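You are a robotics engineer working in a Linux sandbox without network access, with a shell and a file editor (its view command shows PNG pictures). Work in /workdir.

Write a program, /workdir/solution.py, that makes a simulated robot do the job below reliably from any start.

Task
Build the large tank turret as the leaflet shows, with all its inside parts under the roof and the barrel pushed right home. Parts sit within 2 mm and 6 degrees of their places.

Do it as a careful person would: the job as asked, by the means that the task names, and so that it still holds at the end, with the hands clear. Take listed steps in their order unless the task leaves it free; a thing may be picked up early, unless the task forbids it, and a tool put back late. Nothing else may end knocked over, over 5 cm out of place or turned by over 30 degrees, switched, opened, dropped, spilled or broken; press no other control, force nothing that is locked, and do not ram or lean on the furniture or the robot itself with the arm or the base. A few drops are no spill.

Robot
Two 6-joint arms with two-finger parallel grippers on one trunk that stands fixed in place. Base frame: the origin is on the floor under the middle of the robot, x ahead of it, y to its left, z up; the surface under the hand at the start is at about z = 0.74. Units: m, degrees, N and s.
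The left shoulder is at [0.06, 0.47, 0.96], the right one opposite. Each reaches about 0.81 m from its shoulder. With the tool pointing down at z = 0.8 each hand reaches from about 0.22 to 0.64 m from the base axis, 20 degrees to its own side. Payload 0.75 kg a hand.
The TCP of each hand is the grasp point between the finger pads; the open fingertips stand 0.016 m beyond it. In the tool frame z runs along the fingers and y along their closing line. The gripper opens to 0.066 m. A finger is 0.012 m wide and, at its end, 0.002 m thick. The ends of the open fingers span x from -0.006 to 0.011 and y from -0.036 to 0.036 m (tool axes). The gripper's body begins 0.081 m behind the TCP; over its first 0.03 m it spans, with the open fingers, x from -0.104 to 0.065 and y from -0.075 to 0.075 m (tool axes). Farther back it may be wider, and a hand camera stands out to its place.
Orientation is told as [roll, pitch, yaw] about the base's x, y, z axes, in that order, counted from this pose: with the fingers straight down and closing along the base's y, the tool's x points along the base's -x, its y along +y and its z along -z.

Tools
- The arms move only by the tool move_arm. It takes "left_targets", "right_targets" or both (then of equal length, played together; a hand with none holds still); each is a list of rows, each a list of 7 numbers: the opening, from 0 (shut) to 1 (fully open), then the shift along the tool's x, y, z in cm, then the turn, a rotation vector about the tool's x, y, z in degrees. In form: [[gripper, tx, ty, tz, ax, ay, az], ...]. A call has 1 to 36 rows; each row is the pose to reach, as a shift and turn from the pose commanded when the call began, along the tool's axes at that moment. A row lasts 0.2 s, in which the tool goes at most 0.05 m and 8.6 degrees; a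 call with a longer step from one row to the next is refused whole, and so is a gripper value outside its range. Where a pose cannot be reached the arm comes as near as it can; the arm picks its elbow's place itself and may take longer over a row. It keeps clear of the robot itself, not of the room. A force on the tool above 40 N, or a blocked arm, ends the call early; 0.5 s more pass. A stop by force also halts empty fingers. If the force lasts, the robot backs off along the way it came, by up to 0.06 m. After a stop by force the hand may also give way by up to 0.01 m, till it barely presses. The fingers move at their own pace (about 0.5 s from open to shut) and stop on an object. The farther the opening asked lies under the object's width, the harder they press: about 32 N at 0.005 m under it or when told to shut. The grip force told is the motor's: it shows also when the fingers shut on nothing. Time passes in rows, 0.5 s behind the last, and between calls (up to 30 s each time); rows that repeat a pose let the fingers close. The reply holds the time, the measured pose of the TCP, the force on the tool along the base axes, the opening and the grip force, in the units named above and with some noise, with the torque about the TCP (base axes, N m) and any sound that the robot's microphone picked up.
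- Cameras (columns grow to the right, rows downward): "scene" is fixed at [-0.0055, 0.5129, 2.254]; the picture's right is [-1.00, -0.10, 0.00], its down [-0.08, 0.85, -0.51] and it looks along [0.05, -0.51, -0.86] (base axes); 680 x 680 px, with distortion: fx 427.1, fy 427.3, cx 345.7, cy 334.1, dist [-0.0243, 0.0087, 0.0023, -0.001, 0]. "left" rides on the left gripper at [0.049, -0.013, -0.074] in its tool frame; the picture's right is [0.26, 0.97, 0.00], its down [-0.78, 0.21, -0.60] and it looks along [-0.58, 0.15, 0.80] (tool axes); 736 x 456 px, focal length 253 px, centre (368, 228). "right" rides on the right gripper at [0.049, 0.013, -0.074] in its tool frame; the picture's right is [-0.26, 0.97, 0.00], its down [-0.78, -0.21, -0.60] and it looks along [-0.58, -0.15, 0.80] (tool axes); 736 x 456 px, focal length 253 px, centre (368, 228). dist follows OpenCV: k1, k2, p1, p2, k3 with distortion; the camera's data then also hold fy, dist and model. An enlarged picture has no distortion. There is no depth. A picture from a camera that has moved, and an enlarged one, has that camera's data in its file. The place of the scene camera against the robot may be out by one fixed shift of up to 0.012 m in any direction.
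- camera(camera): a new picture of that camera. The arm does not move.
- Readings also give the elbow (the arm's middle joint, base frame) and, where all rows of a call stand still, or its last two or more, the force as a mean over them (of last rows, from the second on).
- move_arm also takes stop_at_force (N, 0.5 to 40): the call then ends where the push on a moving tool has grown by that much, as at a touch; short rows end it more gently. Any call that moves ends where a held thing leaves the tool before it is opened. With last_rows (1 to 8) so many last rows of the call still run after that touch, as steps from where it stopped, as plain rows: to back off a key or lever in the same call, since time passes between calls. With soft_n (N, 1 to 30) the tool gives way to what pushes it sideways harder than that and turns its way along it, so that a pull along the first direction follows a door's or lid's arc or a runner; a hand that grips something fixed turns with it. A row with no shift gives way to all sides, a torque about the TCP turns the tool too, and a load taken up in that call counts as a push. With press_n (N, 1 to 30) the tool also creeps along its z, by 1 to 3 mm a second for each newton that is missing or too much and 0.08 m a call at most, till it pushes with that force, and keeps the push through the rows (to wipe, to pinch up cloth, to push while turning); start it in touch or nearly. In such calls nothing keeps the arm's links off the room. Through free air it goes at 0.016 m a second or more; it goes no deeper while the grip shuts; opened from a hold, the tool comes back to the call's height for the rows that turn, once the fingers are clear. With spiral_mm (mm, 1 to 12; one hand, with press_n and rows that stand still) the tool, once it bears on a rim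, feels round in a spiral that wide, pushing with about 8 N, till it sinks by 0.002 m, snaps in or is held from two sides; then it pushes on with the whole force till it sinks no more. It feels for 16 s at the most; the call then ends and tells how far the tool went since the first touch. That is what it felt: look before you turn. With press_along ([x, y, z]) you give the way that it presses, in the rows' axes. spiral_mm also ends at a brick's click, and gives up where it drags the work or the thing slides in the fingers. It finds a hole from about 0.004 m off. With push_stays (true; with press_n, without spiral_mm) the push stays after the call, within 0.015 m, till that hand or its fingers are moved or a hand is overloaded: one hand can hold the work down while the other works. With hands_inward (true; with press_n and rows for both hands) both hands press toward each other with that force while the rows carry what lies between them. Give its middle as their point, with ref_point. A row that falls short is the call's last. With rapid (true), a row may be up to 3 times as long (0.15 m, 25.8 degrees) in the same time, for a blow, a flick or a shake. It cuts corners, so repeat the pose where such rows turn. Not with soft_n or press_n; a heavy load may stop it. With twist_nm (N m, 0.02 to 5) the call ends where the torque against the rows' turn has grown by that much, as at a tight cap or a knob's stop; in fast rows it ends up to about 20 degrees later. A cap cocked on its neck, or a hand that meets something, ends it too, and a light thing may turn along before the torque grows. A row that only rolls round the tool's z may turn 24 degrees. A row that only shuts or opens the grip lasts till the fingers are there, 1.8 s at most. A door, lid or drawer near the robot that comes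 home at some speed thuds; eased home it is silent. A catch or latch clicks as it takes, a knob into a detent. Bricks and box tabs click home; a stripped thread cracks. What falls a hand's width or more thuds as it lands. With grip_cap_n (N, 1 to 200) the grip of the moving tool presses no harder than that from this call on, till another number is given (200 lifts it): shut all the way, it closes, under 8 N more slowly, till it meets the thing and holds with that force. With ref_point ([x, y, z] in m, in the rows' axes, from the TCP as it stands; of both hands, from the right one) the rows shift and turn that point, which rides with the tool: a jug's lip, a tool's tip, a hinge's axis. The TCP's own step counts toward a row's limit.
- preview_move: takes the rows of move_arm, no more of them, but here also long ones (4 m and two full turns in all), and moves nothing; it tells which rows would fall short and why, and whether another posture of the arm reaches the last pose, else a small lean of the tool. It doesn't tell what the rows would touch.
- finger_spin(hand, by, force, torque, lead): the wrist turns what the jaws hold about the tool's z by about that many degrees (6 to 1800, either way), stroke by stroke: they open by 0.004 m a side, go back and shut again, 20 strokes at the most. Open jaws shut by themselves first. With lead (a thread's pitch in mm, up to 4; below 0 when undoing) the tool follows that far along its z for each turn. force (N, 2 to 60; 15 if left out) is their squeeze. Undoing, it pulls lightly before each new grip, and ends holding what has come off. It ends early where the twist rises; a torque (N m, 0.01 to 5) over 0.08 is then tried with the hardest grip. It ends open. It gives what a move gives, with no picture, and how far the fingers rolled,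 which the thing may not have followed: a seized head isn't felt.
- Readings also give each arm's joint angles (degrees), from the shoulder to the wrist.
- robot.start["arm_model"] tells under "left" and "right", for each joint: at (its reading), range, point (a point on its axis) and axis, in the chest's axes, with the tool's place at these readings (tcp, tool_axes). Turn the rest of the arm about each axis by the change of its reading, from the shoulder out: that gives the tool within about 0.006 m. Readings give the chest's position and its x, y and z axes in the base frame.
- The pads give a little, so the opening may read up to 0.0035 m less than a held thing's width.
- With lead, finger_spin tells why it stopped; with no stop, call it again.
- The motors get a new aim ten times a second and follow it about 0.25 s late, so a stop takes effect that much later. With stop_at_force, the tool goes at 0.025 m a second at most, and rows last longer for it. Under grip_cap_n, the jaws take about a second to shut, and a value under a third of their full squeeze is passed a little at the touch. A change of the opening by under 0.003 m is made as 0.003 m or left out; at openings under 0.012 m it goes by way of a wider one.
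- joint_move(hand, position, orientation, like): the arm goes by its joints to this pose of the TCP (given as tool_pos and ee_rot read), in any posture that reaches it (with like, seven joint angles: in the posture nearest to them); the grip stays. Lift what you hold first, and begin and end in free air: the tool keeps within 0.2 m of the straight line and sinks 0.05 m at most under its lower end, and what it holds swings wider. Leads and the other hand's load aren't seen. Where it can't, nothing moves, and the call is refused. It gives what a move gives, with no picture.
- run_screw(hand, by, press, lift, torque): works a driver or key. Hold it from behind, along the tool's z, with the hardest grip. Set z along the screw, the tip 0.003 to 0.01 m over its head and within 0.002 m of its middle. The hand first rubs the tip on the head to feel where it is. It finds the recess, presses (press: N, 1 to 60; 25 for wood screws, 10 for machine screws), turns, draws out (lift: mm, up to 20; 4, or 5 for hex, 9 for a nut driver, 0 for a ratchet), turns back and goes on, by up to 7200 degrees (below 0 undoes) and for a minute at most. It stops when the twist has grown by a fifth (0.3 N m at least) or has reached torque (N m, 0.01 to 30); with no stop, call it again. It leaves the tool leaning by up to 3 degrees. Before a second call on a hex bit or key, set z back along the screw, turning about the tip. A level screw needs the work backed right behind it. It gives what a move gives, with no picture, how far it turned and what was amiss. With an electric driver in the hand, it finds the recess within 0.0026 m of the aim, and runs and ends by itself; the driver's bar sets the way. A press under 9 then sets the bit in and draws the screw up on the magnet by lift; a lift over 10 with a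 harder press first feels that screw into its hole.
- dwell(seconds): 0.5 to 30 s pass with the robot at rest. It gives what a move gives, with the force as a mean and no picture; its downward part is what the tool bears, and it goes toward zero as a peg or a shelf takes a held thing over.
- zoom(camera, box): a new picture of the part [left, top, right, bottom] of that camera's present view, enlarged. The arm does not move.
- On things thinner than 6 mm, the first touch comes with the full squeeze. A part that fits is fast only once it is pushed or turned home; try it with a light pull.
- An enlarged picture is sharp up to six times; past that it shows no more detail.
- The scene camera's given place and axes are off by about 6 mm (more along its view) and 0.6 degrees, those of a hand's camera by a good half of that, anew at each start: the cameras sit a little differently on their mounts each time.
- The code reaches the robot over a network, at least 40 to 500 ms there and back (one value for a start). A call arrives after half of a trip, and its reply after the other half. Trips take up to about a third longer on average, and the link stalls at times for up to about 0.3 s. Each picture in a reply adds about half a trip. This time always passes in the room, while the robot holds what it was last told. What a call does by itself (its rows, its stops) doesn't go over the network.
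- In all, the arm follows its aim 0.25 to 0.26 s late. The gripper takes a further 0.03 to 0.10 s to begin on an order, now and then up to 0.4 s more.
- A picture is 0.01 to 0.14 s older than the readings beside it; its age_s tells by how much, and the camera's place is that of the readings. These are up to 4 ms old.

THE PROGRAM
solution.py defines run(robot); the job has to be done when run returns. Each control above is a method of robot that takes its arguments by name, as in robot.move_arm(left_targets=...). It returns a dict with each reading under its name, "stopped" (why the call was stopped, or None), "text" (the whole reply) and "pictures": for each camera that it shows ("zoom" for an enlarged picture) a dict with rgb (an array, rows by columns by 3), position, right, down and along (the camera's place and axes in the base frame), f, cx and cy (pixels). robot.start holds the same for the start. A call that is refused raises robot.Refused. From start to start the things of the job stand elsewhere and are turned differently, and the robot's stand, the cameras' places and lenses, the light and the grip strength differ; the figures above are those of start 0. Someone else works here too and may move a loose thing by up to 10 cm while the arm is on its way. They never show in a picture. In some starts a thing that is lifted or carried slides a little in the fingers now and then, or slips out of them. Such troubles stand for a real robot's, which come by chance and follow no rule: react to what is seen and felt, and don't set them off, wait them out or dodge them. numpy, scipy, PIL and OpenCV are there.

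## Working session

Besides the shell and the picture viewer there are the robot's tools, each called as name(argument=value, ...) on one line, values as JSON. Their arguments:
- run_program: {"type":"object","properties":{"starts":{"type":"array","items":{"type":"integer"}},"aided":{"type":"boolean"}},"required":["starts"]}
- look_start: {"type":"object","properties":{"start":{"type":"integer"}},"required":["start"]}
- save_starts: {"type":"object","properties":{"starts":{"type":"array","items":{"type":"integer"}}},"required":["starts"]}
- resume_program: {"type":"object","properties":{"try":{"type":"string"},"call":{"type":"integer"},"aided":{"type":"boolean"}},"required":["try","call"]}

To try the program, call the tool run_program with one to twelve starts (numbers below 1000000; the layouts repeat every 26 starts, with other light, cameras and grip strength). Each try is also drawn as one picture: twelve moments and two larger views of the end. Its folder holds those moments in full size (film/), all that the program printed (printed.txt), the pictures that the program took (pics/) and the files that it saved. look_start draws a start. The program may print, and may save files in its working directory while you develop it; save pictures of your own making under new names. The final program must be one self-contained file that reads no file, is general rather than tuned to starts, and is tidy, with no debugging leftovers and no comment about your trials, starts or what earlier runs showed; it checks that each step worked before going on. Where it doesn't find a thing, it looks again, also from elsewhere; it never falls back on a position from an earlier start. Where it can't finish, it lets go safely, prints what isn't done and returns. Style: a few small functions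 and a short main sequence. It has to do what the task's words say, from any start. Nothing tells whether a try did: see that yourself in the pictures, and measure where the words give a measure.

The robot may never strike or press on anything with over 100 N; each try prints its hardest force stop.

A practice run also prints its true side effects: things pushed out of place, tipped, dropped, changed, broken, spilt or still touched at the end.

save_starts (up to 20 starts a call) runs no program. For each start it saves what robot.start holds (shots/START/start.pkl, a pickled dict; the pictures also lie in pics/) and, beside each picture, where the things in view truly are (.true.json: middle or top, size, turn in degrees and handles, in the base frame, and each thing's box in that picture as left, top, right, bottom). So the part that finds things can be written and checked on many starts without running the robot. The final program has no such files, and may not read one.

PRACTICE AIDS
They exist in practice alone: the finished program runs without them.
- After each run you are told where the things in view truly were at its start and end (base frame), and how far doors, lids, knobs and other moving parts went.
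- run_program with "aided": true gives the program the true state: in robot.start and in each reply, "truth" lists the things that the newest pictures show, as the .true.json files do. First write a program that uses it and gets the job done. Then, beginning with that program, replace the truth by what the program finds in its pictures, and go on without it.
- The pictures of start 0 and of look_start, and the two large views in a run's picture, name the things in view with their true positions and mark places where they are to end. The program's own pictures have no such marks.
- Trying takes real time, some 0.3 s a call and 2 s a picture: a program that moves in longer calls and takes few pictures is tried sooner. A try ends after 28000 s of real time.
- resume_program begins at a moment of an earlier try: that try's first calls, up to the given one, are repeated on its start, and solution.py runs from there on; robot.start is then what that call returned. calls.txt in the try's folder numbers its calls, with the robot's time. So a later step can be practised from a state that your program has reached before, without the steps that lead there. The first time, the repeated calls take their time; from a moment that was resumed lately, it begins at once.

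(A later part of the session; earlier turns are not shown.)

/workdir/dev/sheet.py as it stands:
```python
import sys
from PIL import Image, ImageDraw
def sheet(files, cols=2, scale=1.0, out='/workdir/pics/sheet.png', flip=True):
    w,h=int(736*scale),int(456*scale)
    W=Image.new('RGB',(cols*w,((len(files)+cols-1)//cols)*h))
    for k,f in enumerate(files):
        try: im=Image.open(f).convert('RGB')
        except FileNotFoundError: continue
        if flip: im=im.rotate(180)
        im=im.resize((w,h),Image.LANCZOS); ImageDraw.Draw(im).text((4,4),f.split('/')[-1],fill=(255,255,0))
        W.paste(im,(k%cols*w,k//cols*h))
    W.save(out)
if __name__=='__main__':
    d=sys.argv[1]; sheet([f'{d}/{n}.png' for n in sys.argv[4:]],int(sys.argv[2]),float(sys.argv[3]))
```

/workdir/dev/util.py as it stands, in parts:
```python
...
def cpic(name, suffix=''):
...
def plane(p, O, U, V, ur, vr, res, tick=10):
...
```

View /workdir/pics/sheet2.png

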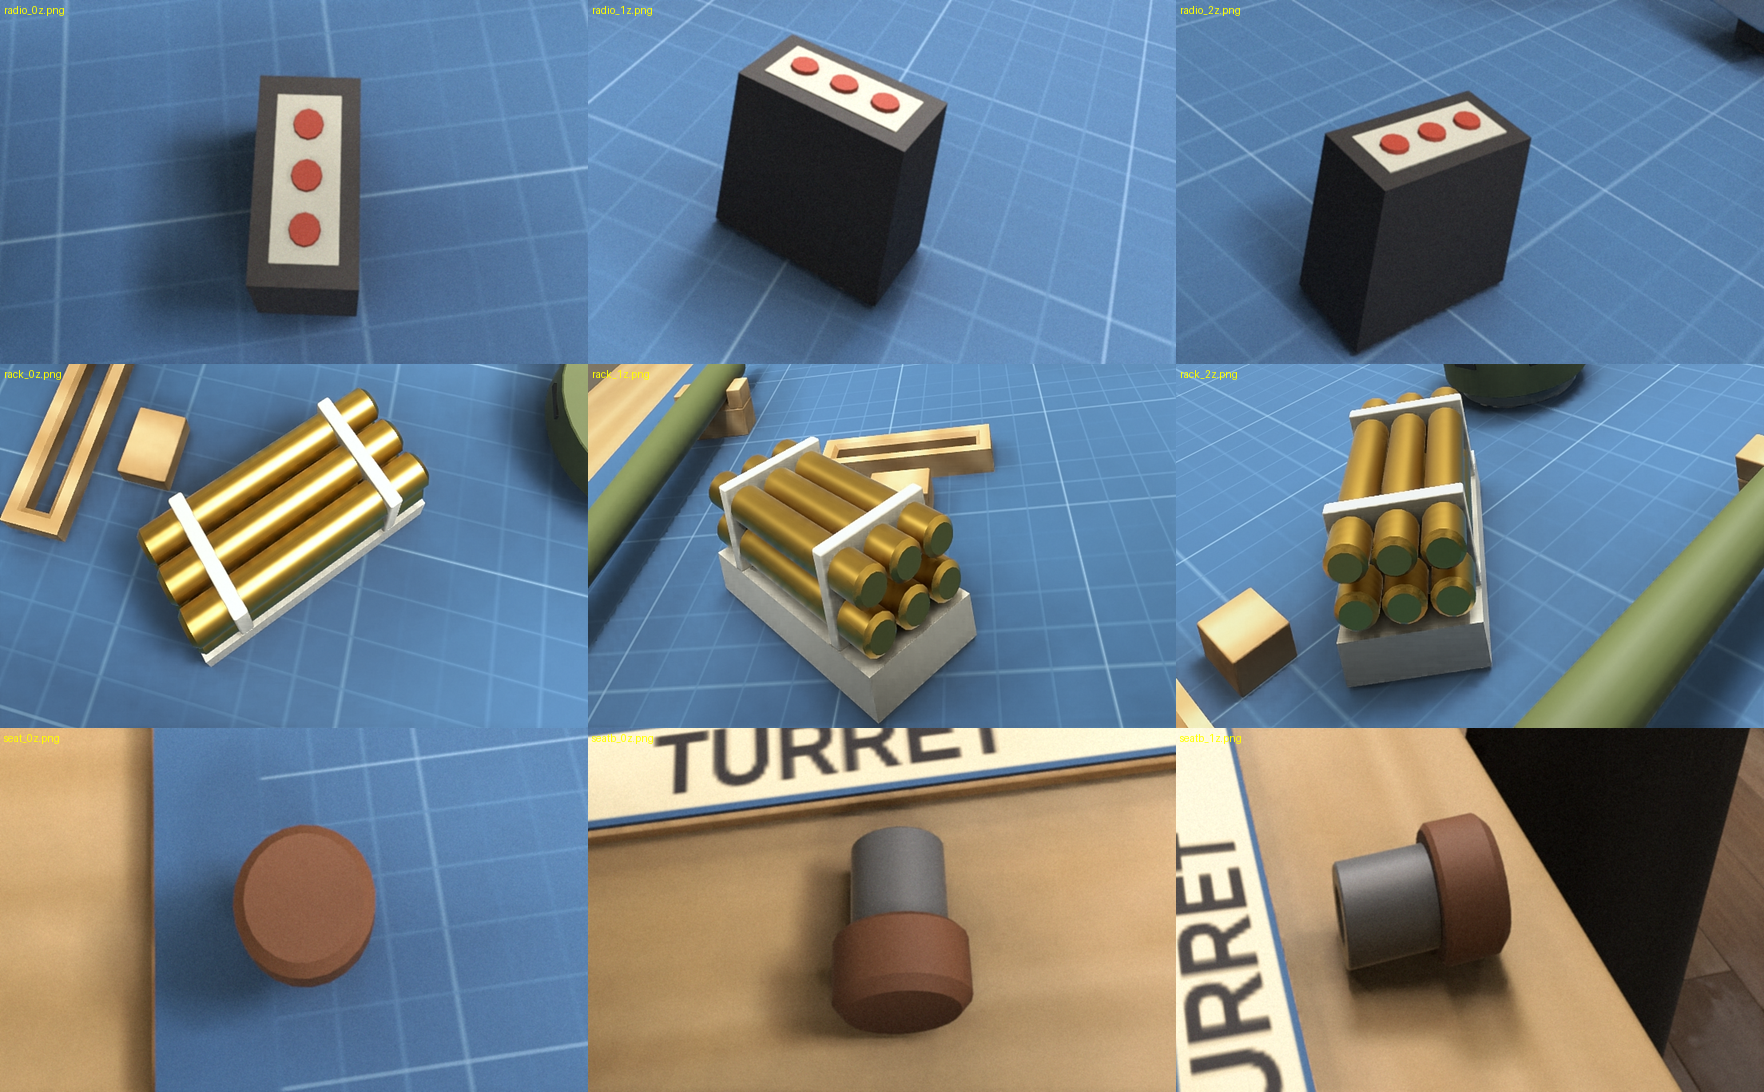

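View /workdir/pics/sheet.png

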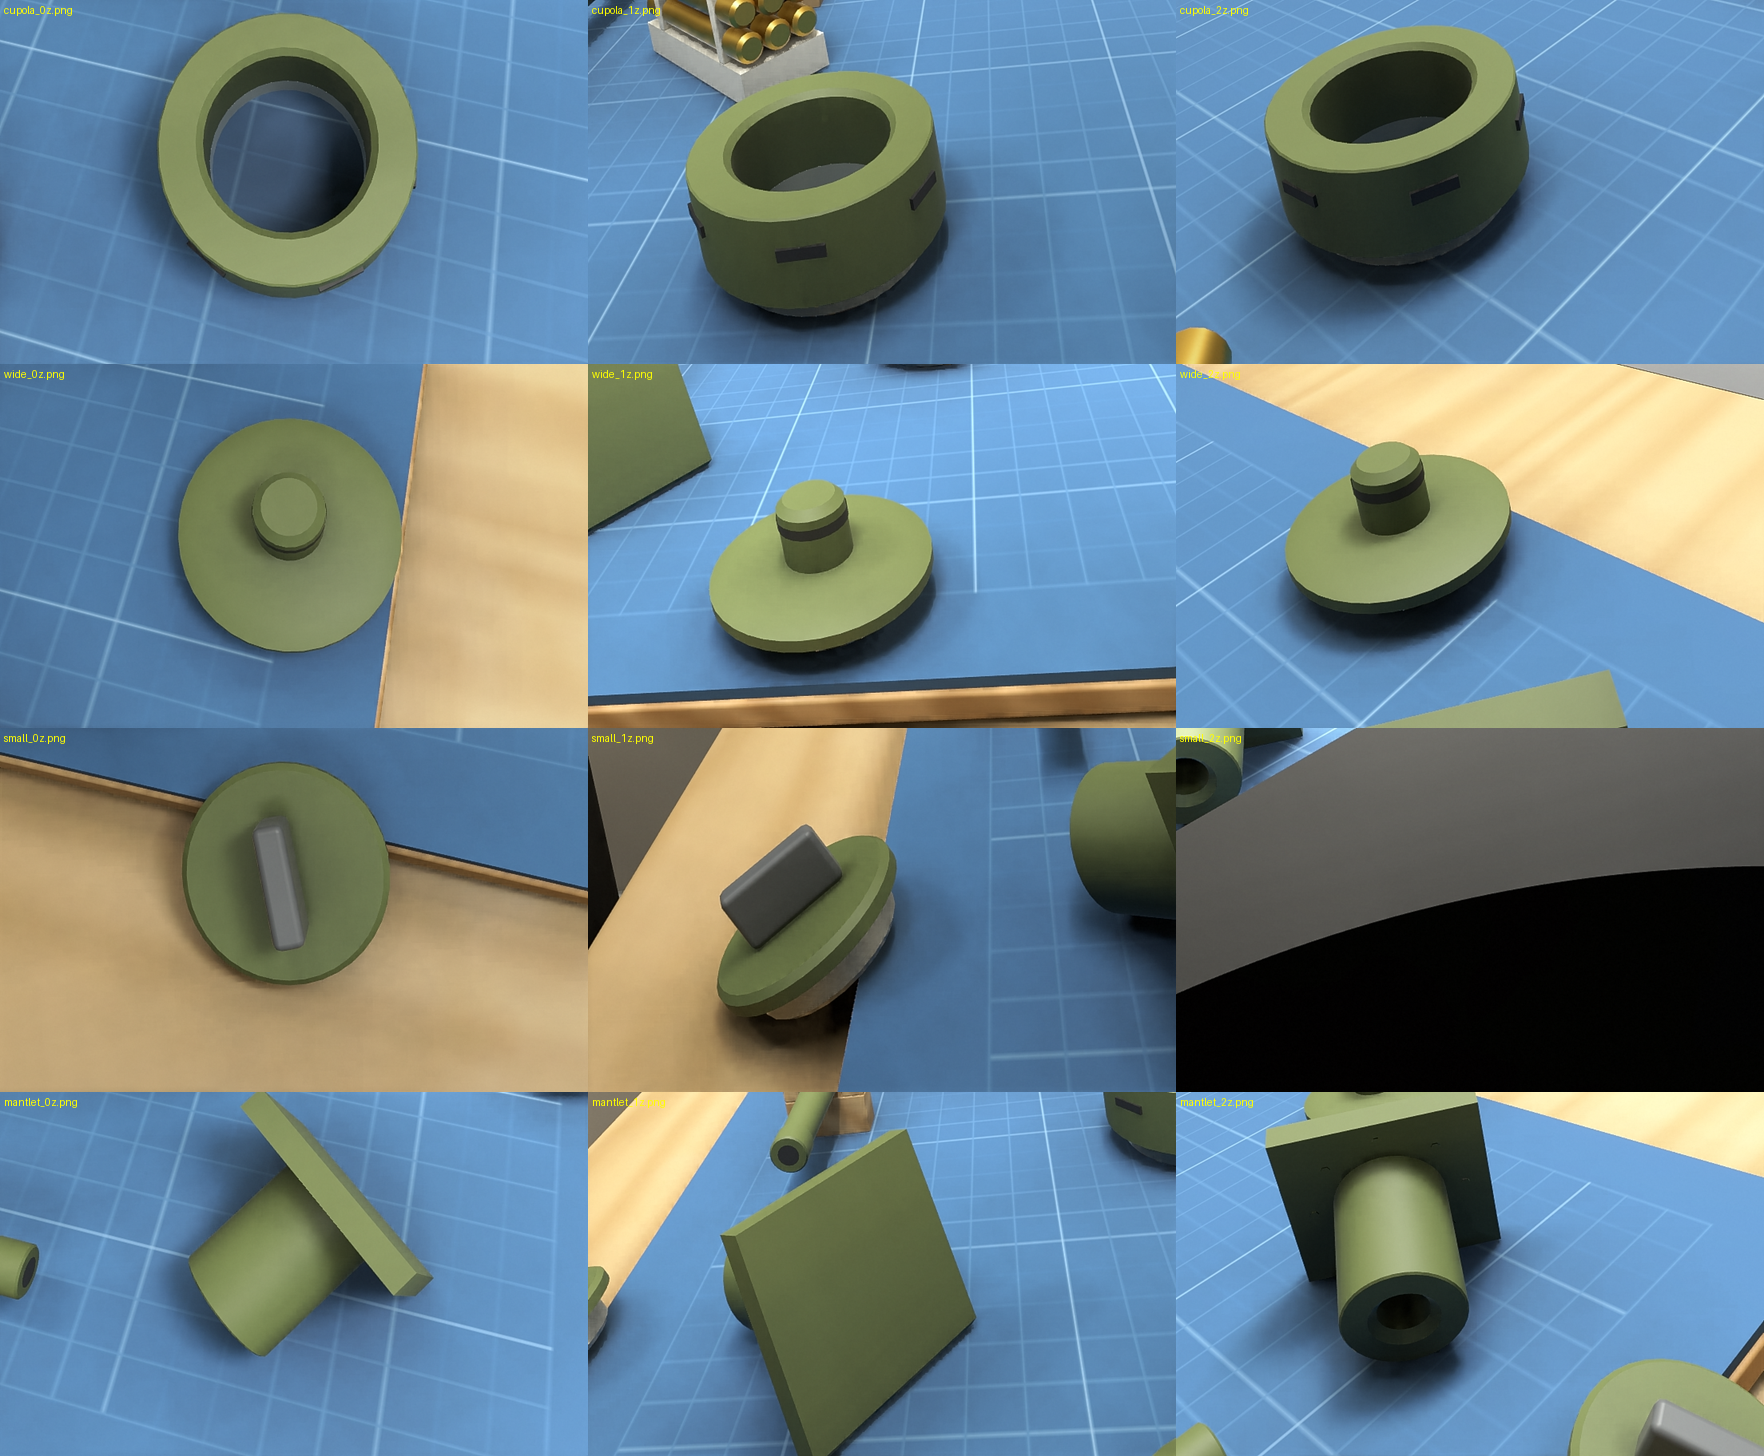

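```bash
cd /workdir; python dev/sheet.py runs 3 0.8 006_start10/breech_0z 006_start10/breech_1z 006_start10/breech_2z 010_start10/breech_az 010_start10/breech_bz 007_start10/barrel_0z 007_start10/barrel_1z 007_start10/barrel_2z 007_start10/roof_0z 007_start10/roof_1z 010_start10/roof_az 010_start10/roof_bz; cp pics/sheet.png pics/sheet2.png; python dev/sheet.py runs 3 0.8 010_start10/hcupola_0z 010_start10/hwide_0z 010_start10/hseat_1z 010_start10/hroof_0z 010_start10/hroof_1z 010_start10/hroof_2z 008_start10/grip0z 008_start10/grip1z 008_start10/grip2z 008_start10/own0 010_start10/hcupola_own 010_start10/hroof_own
```

```text
(no output)
```

View /workdir/pics/sheet2.png

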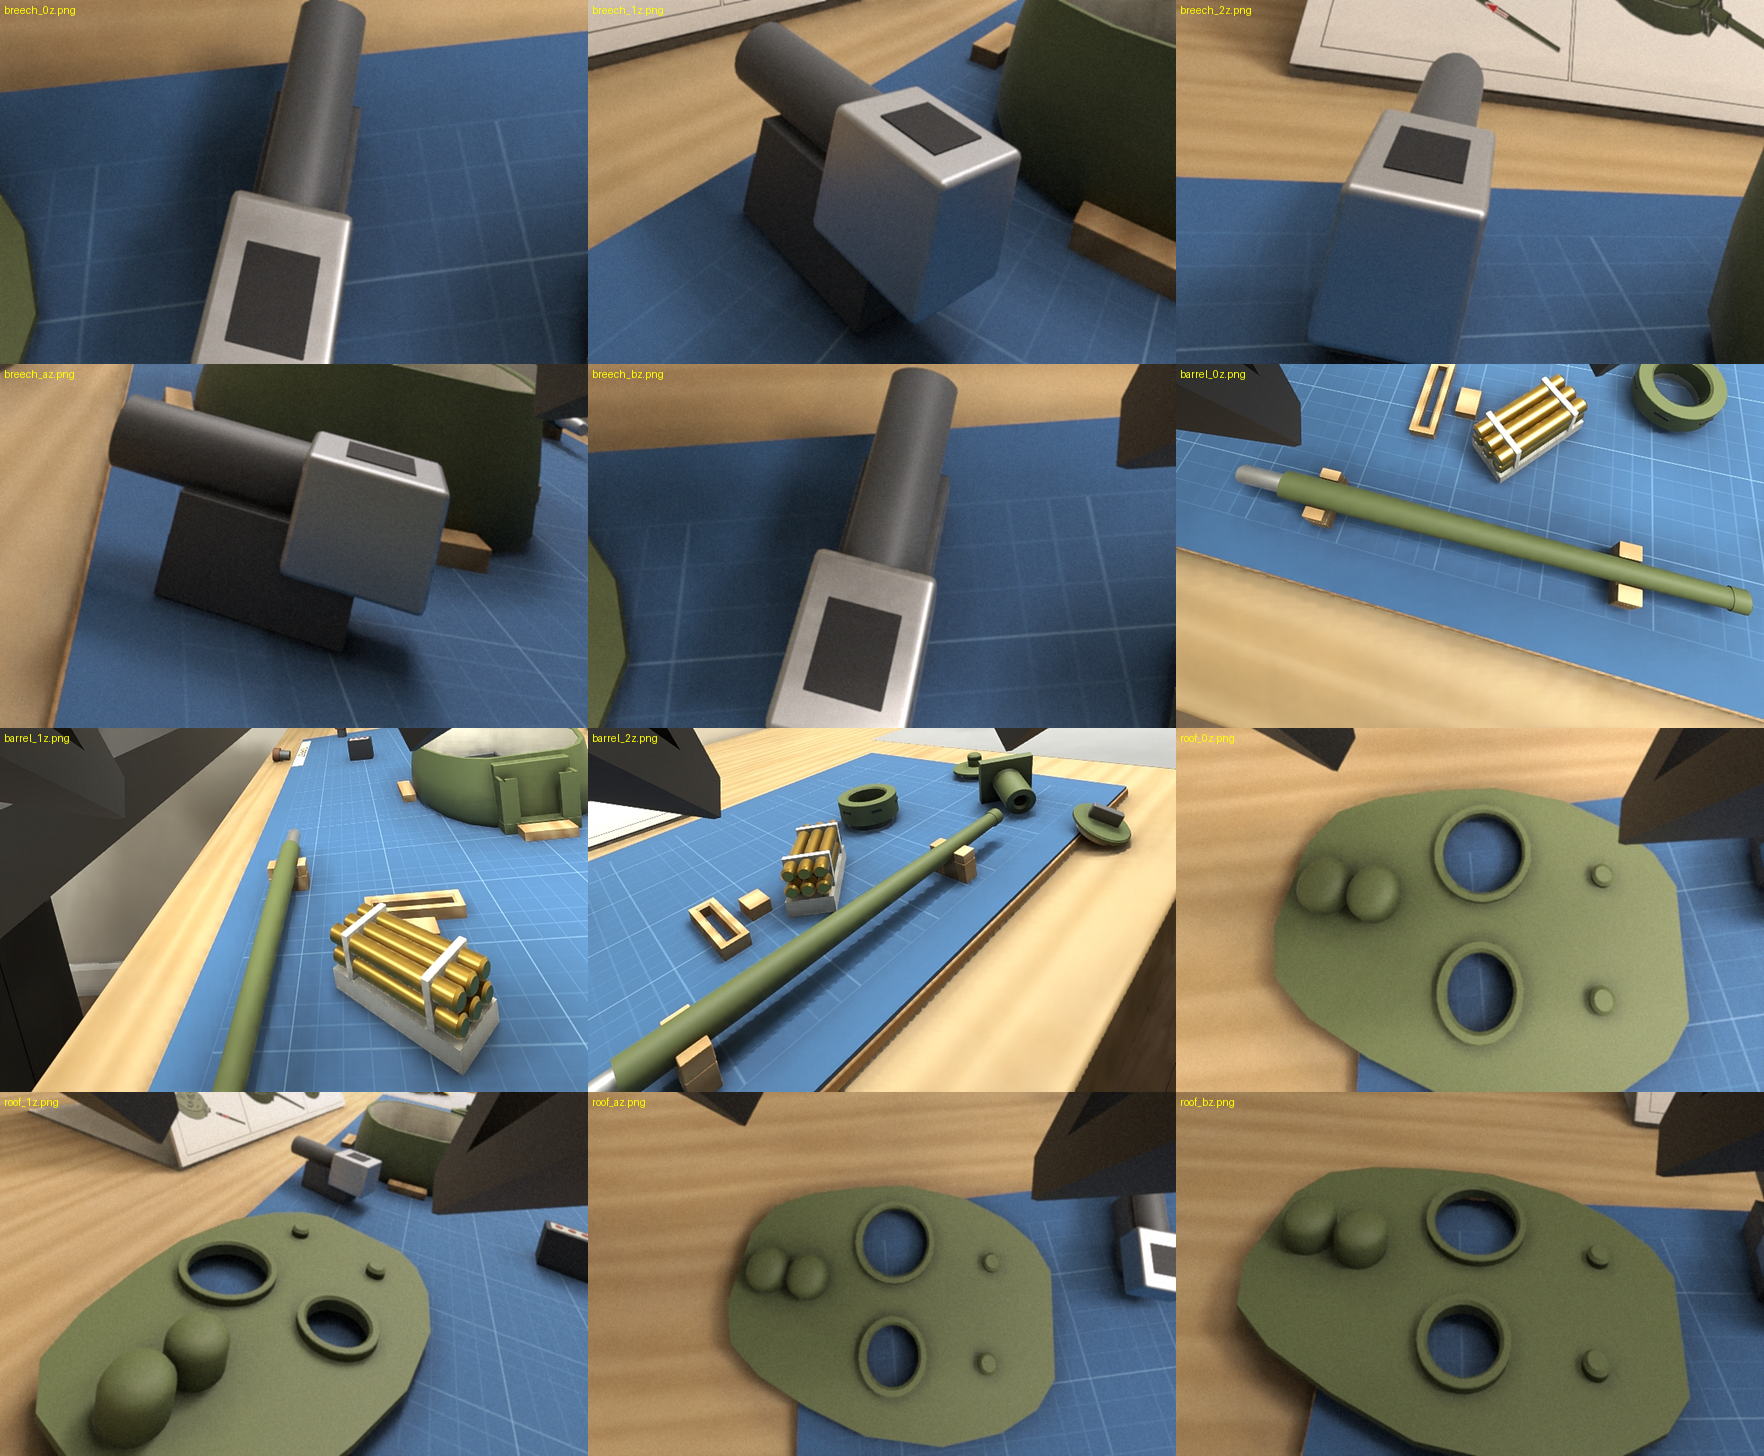

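View /workdir/pics/sheet.png

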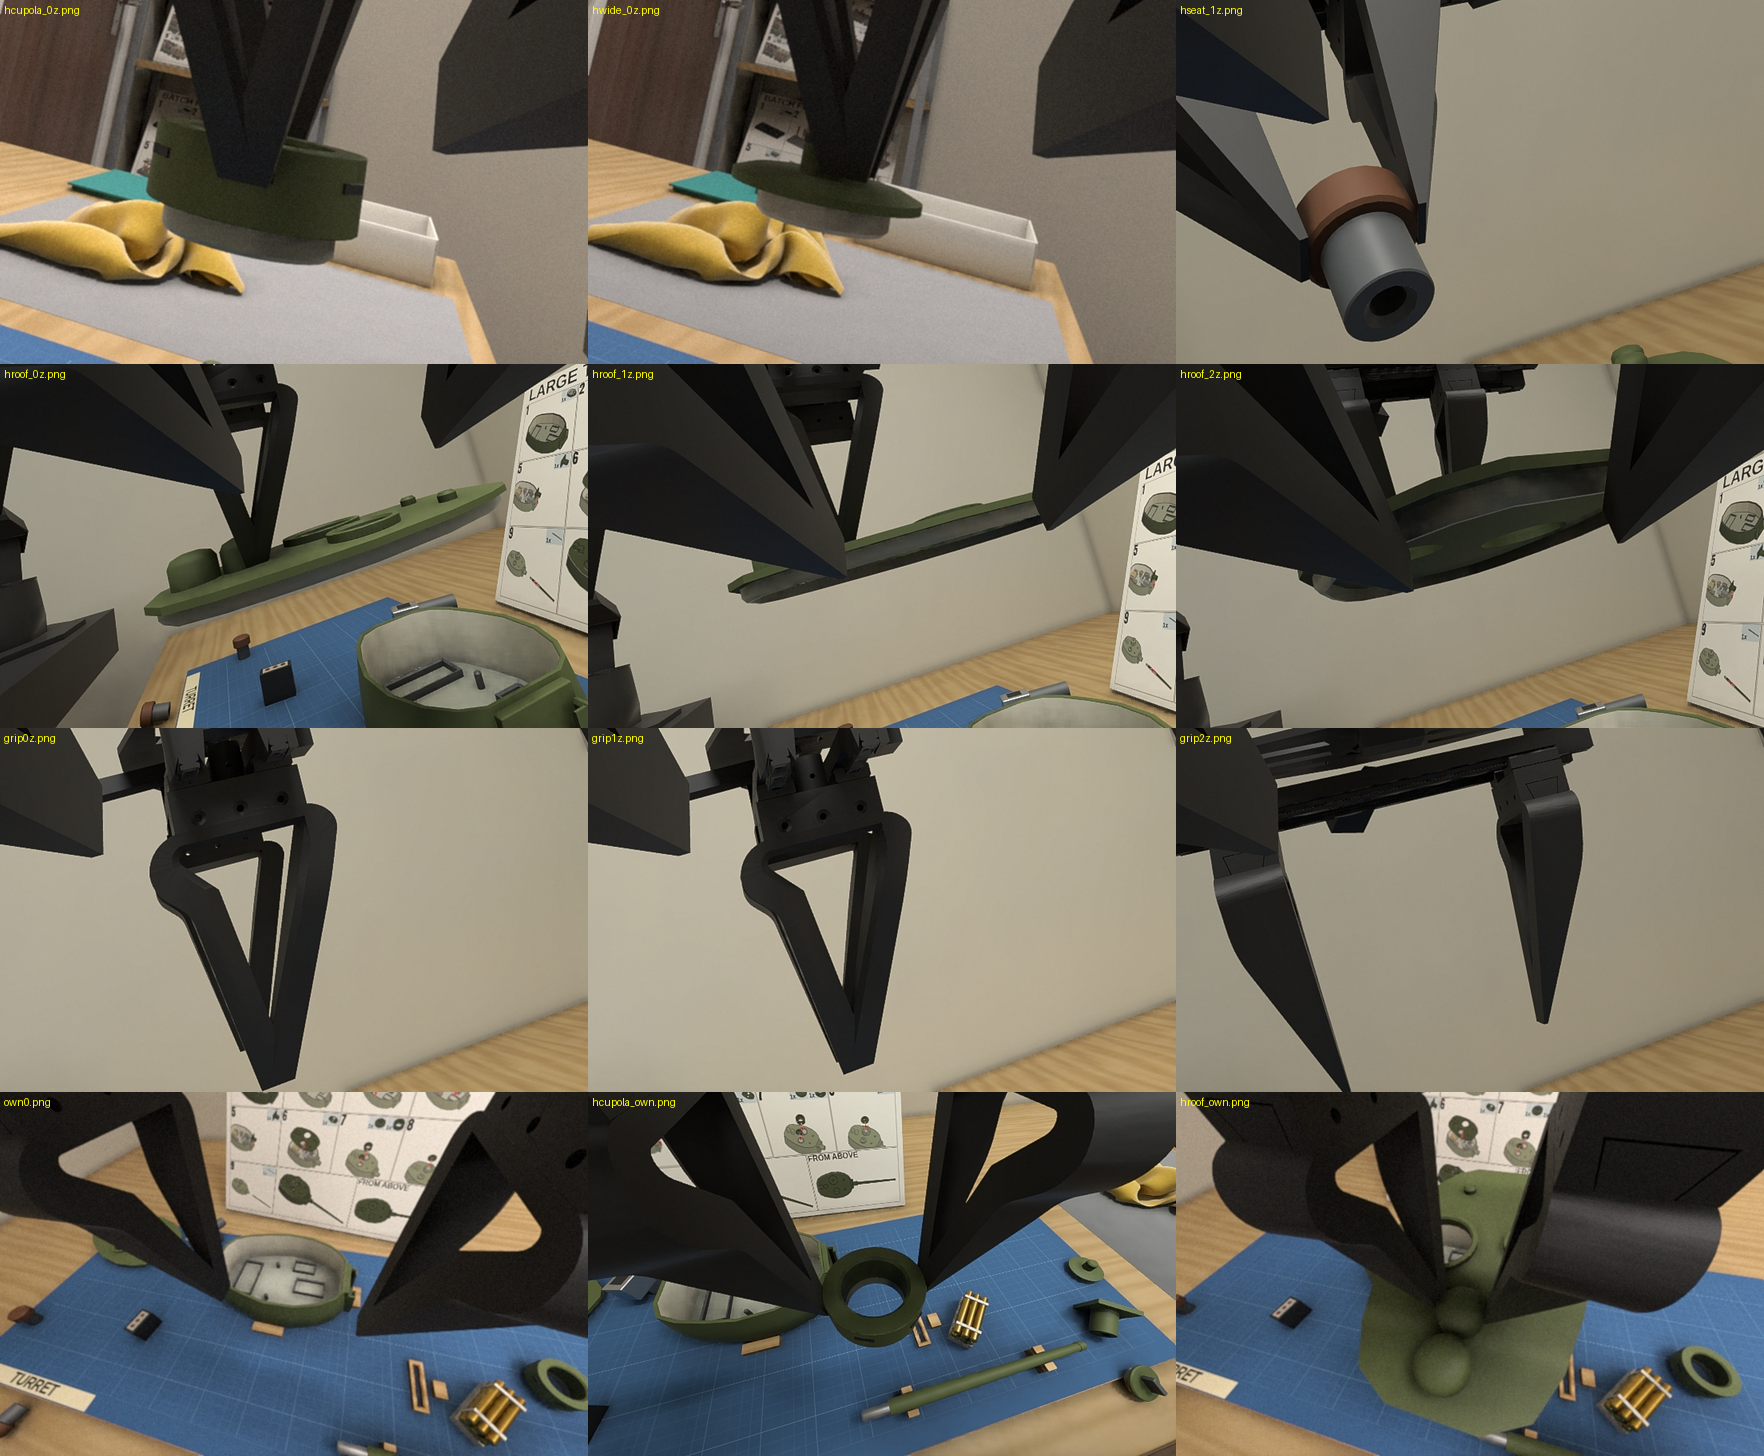

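```bash
cd /workdir; cat > /tmp/a.py <<'E'
import sys; sys.path.insert(0,'/workdir/dev')
from util import *
a=np.radians(-105); U=[np.cos(a),np.sin(a),0]; V=[-np.sin(a),np.cos(a),0]
i1=plane(cpic('roof_a','z'),[99,348,9],U,V,(-100,100),(-70,70),.2)
i2=plane(cpic('shell_b','z'),[55,50,50],[0,-1,0],[1,0,0],(-100,100),(-70,70),.2)
i3=plane(cpic('roof_0','z'),[99,348,9],U,V,(-100,100),(-70,70),.2)
i4=plane(cpic('shell_j','z'),[55,50,50],[0,-1,0],[1,0,0],(-100,100),(-70,70),.2)
Image.fromarray(np.vstack([np.hstack([i1,i2]),np.hstack([i3,i4])])).save('pics/rect.png')
E
python /tmp/a.py
```

```text
(no output)
```

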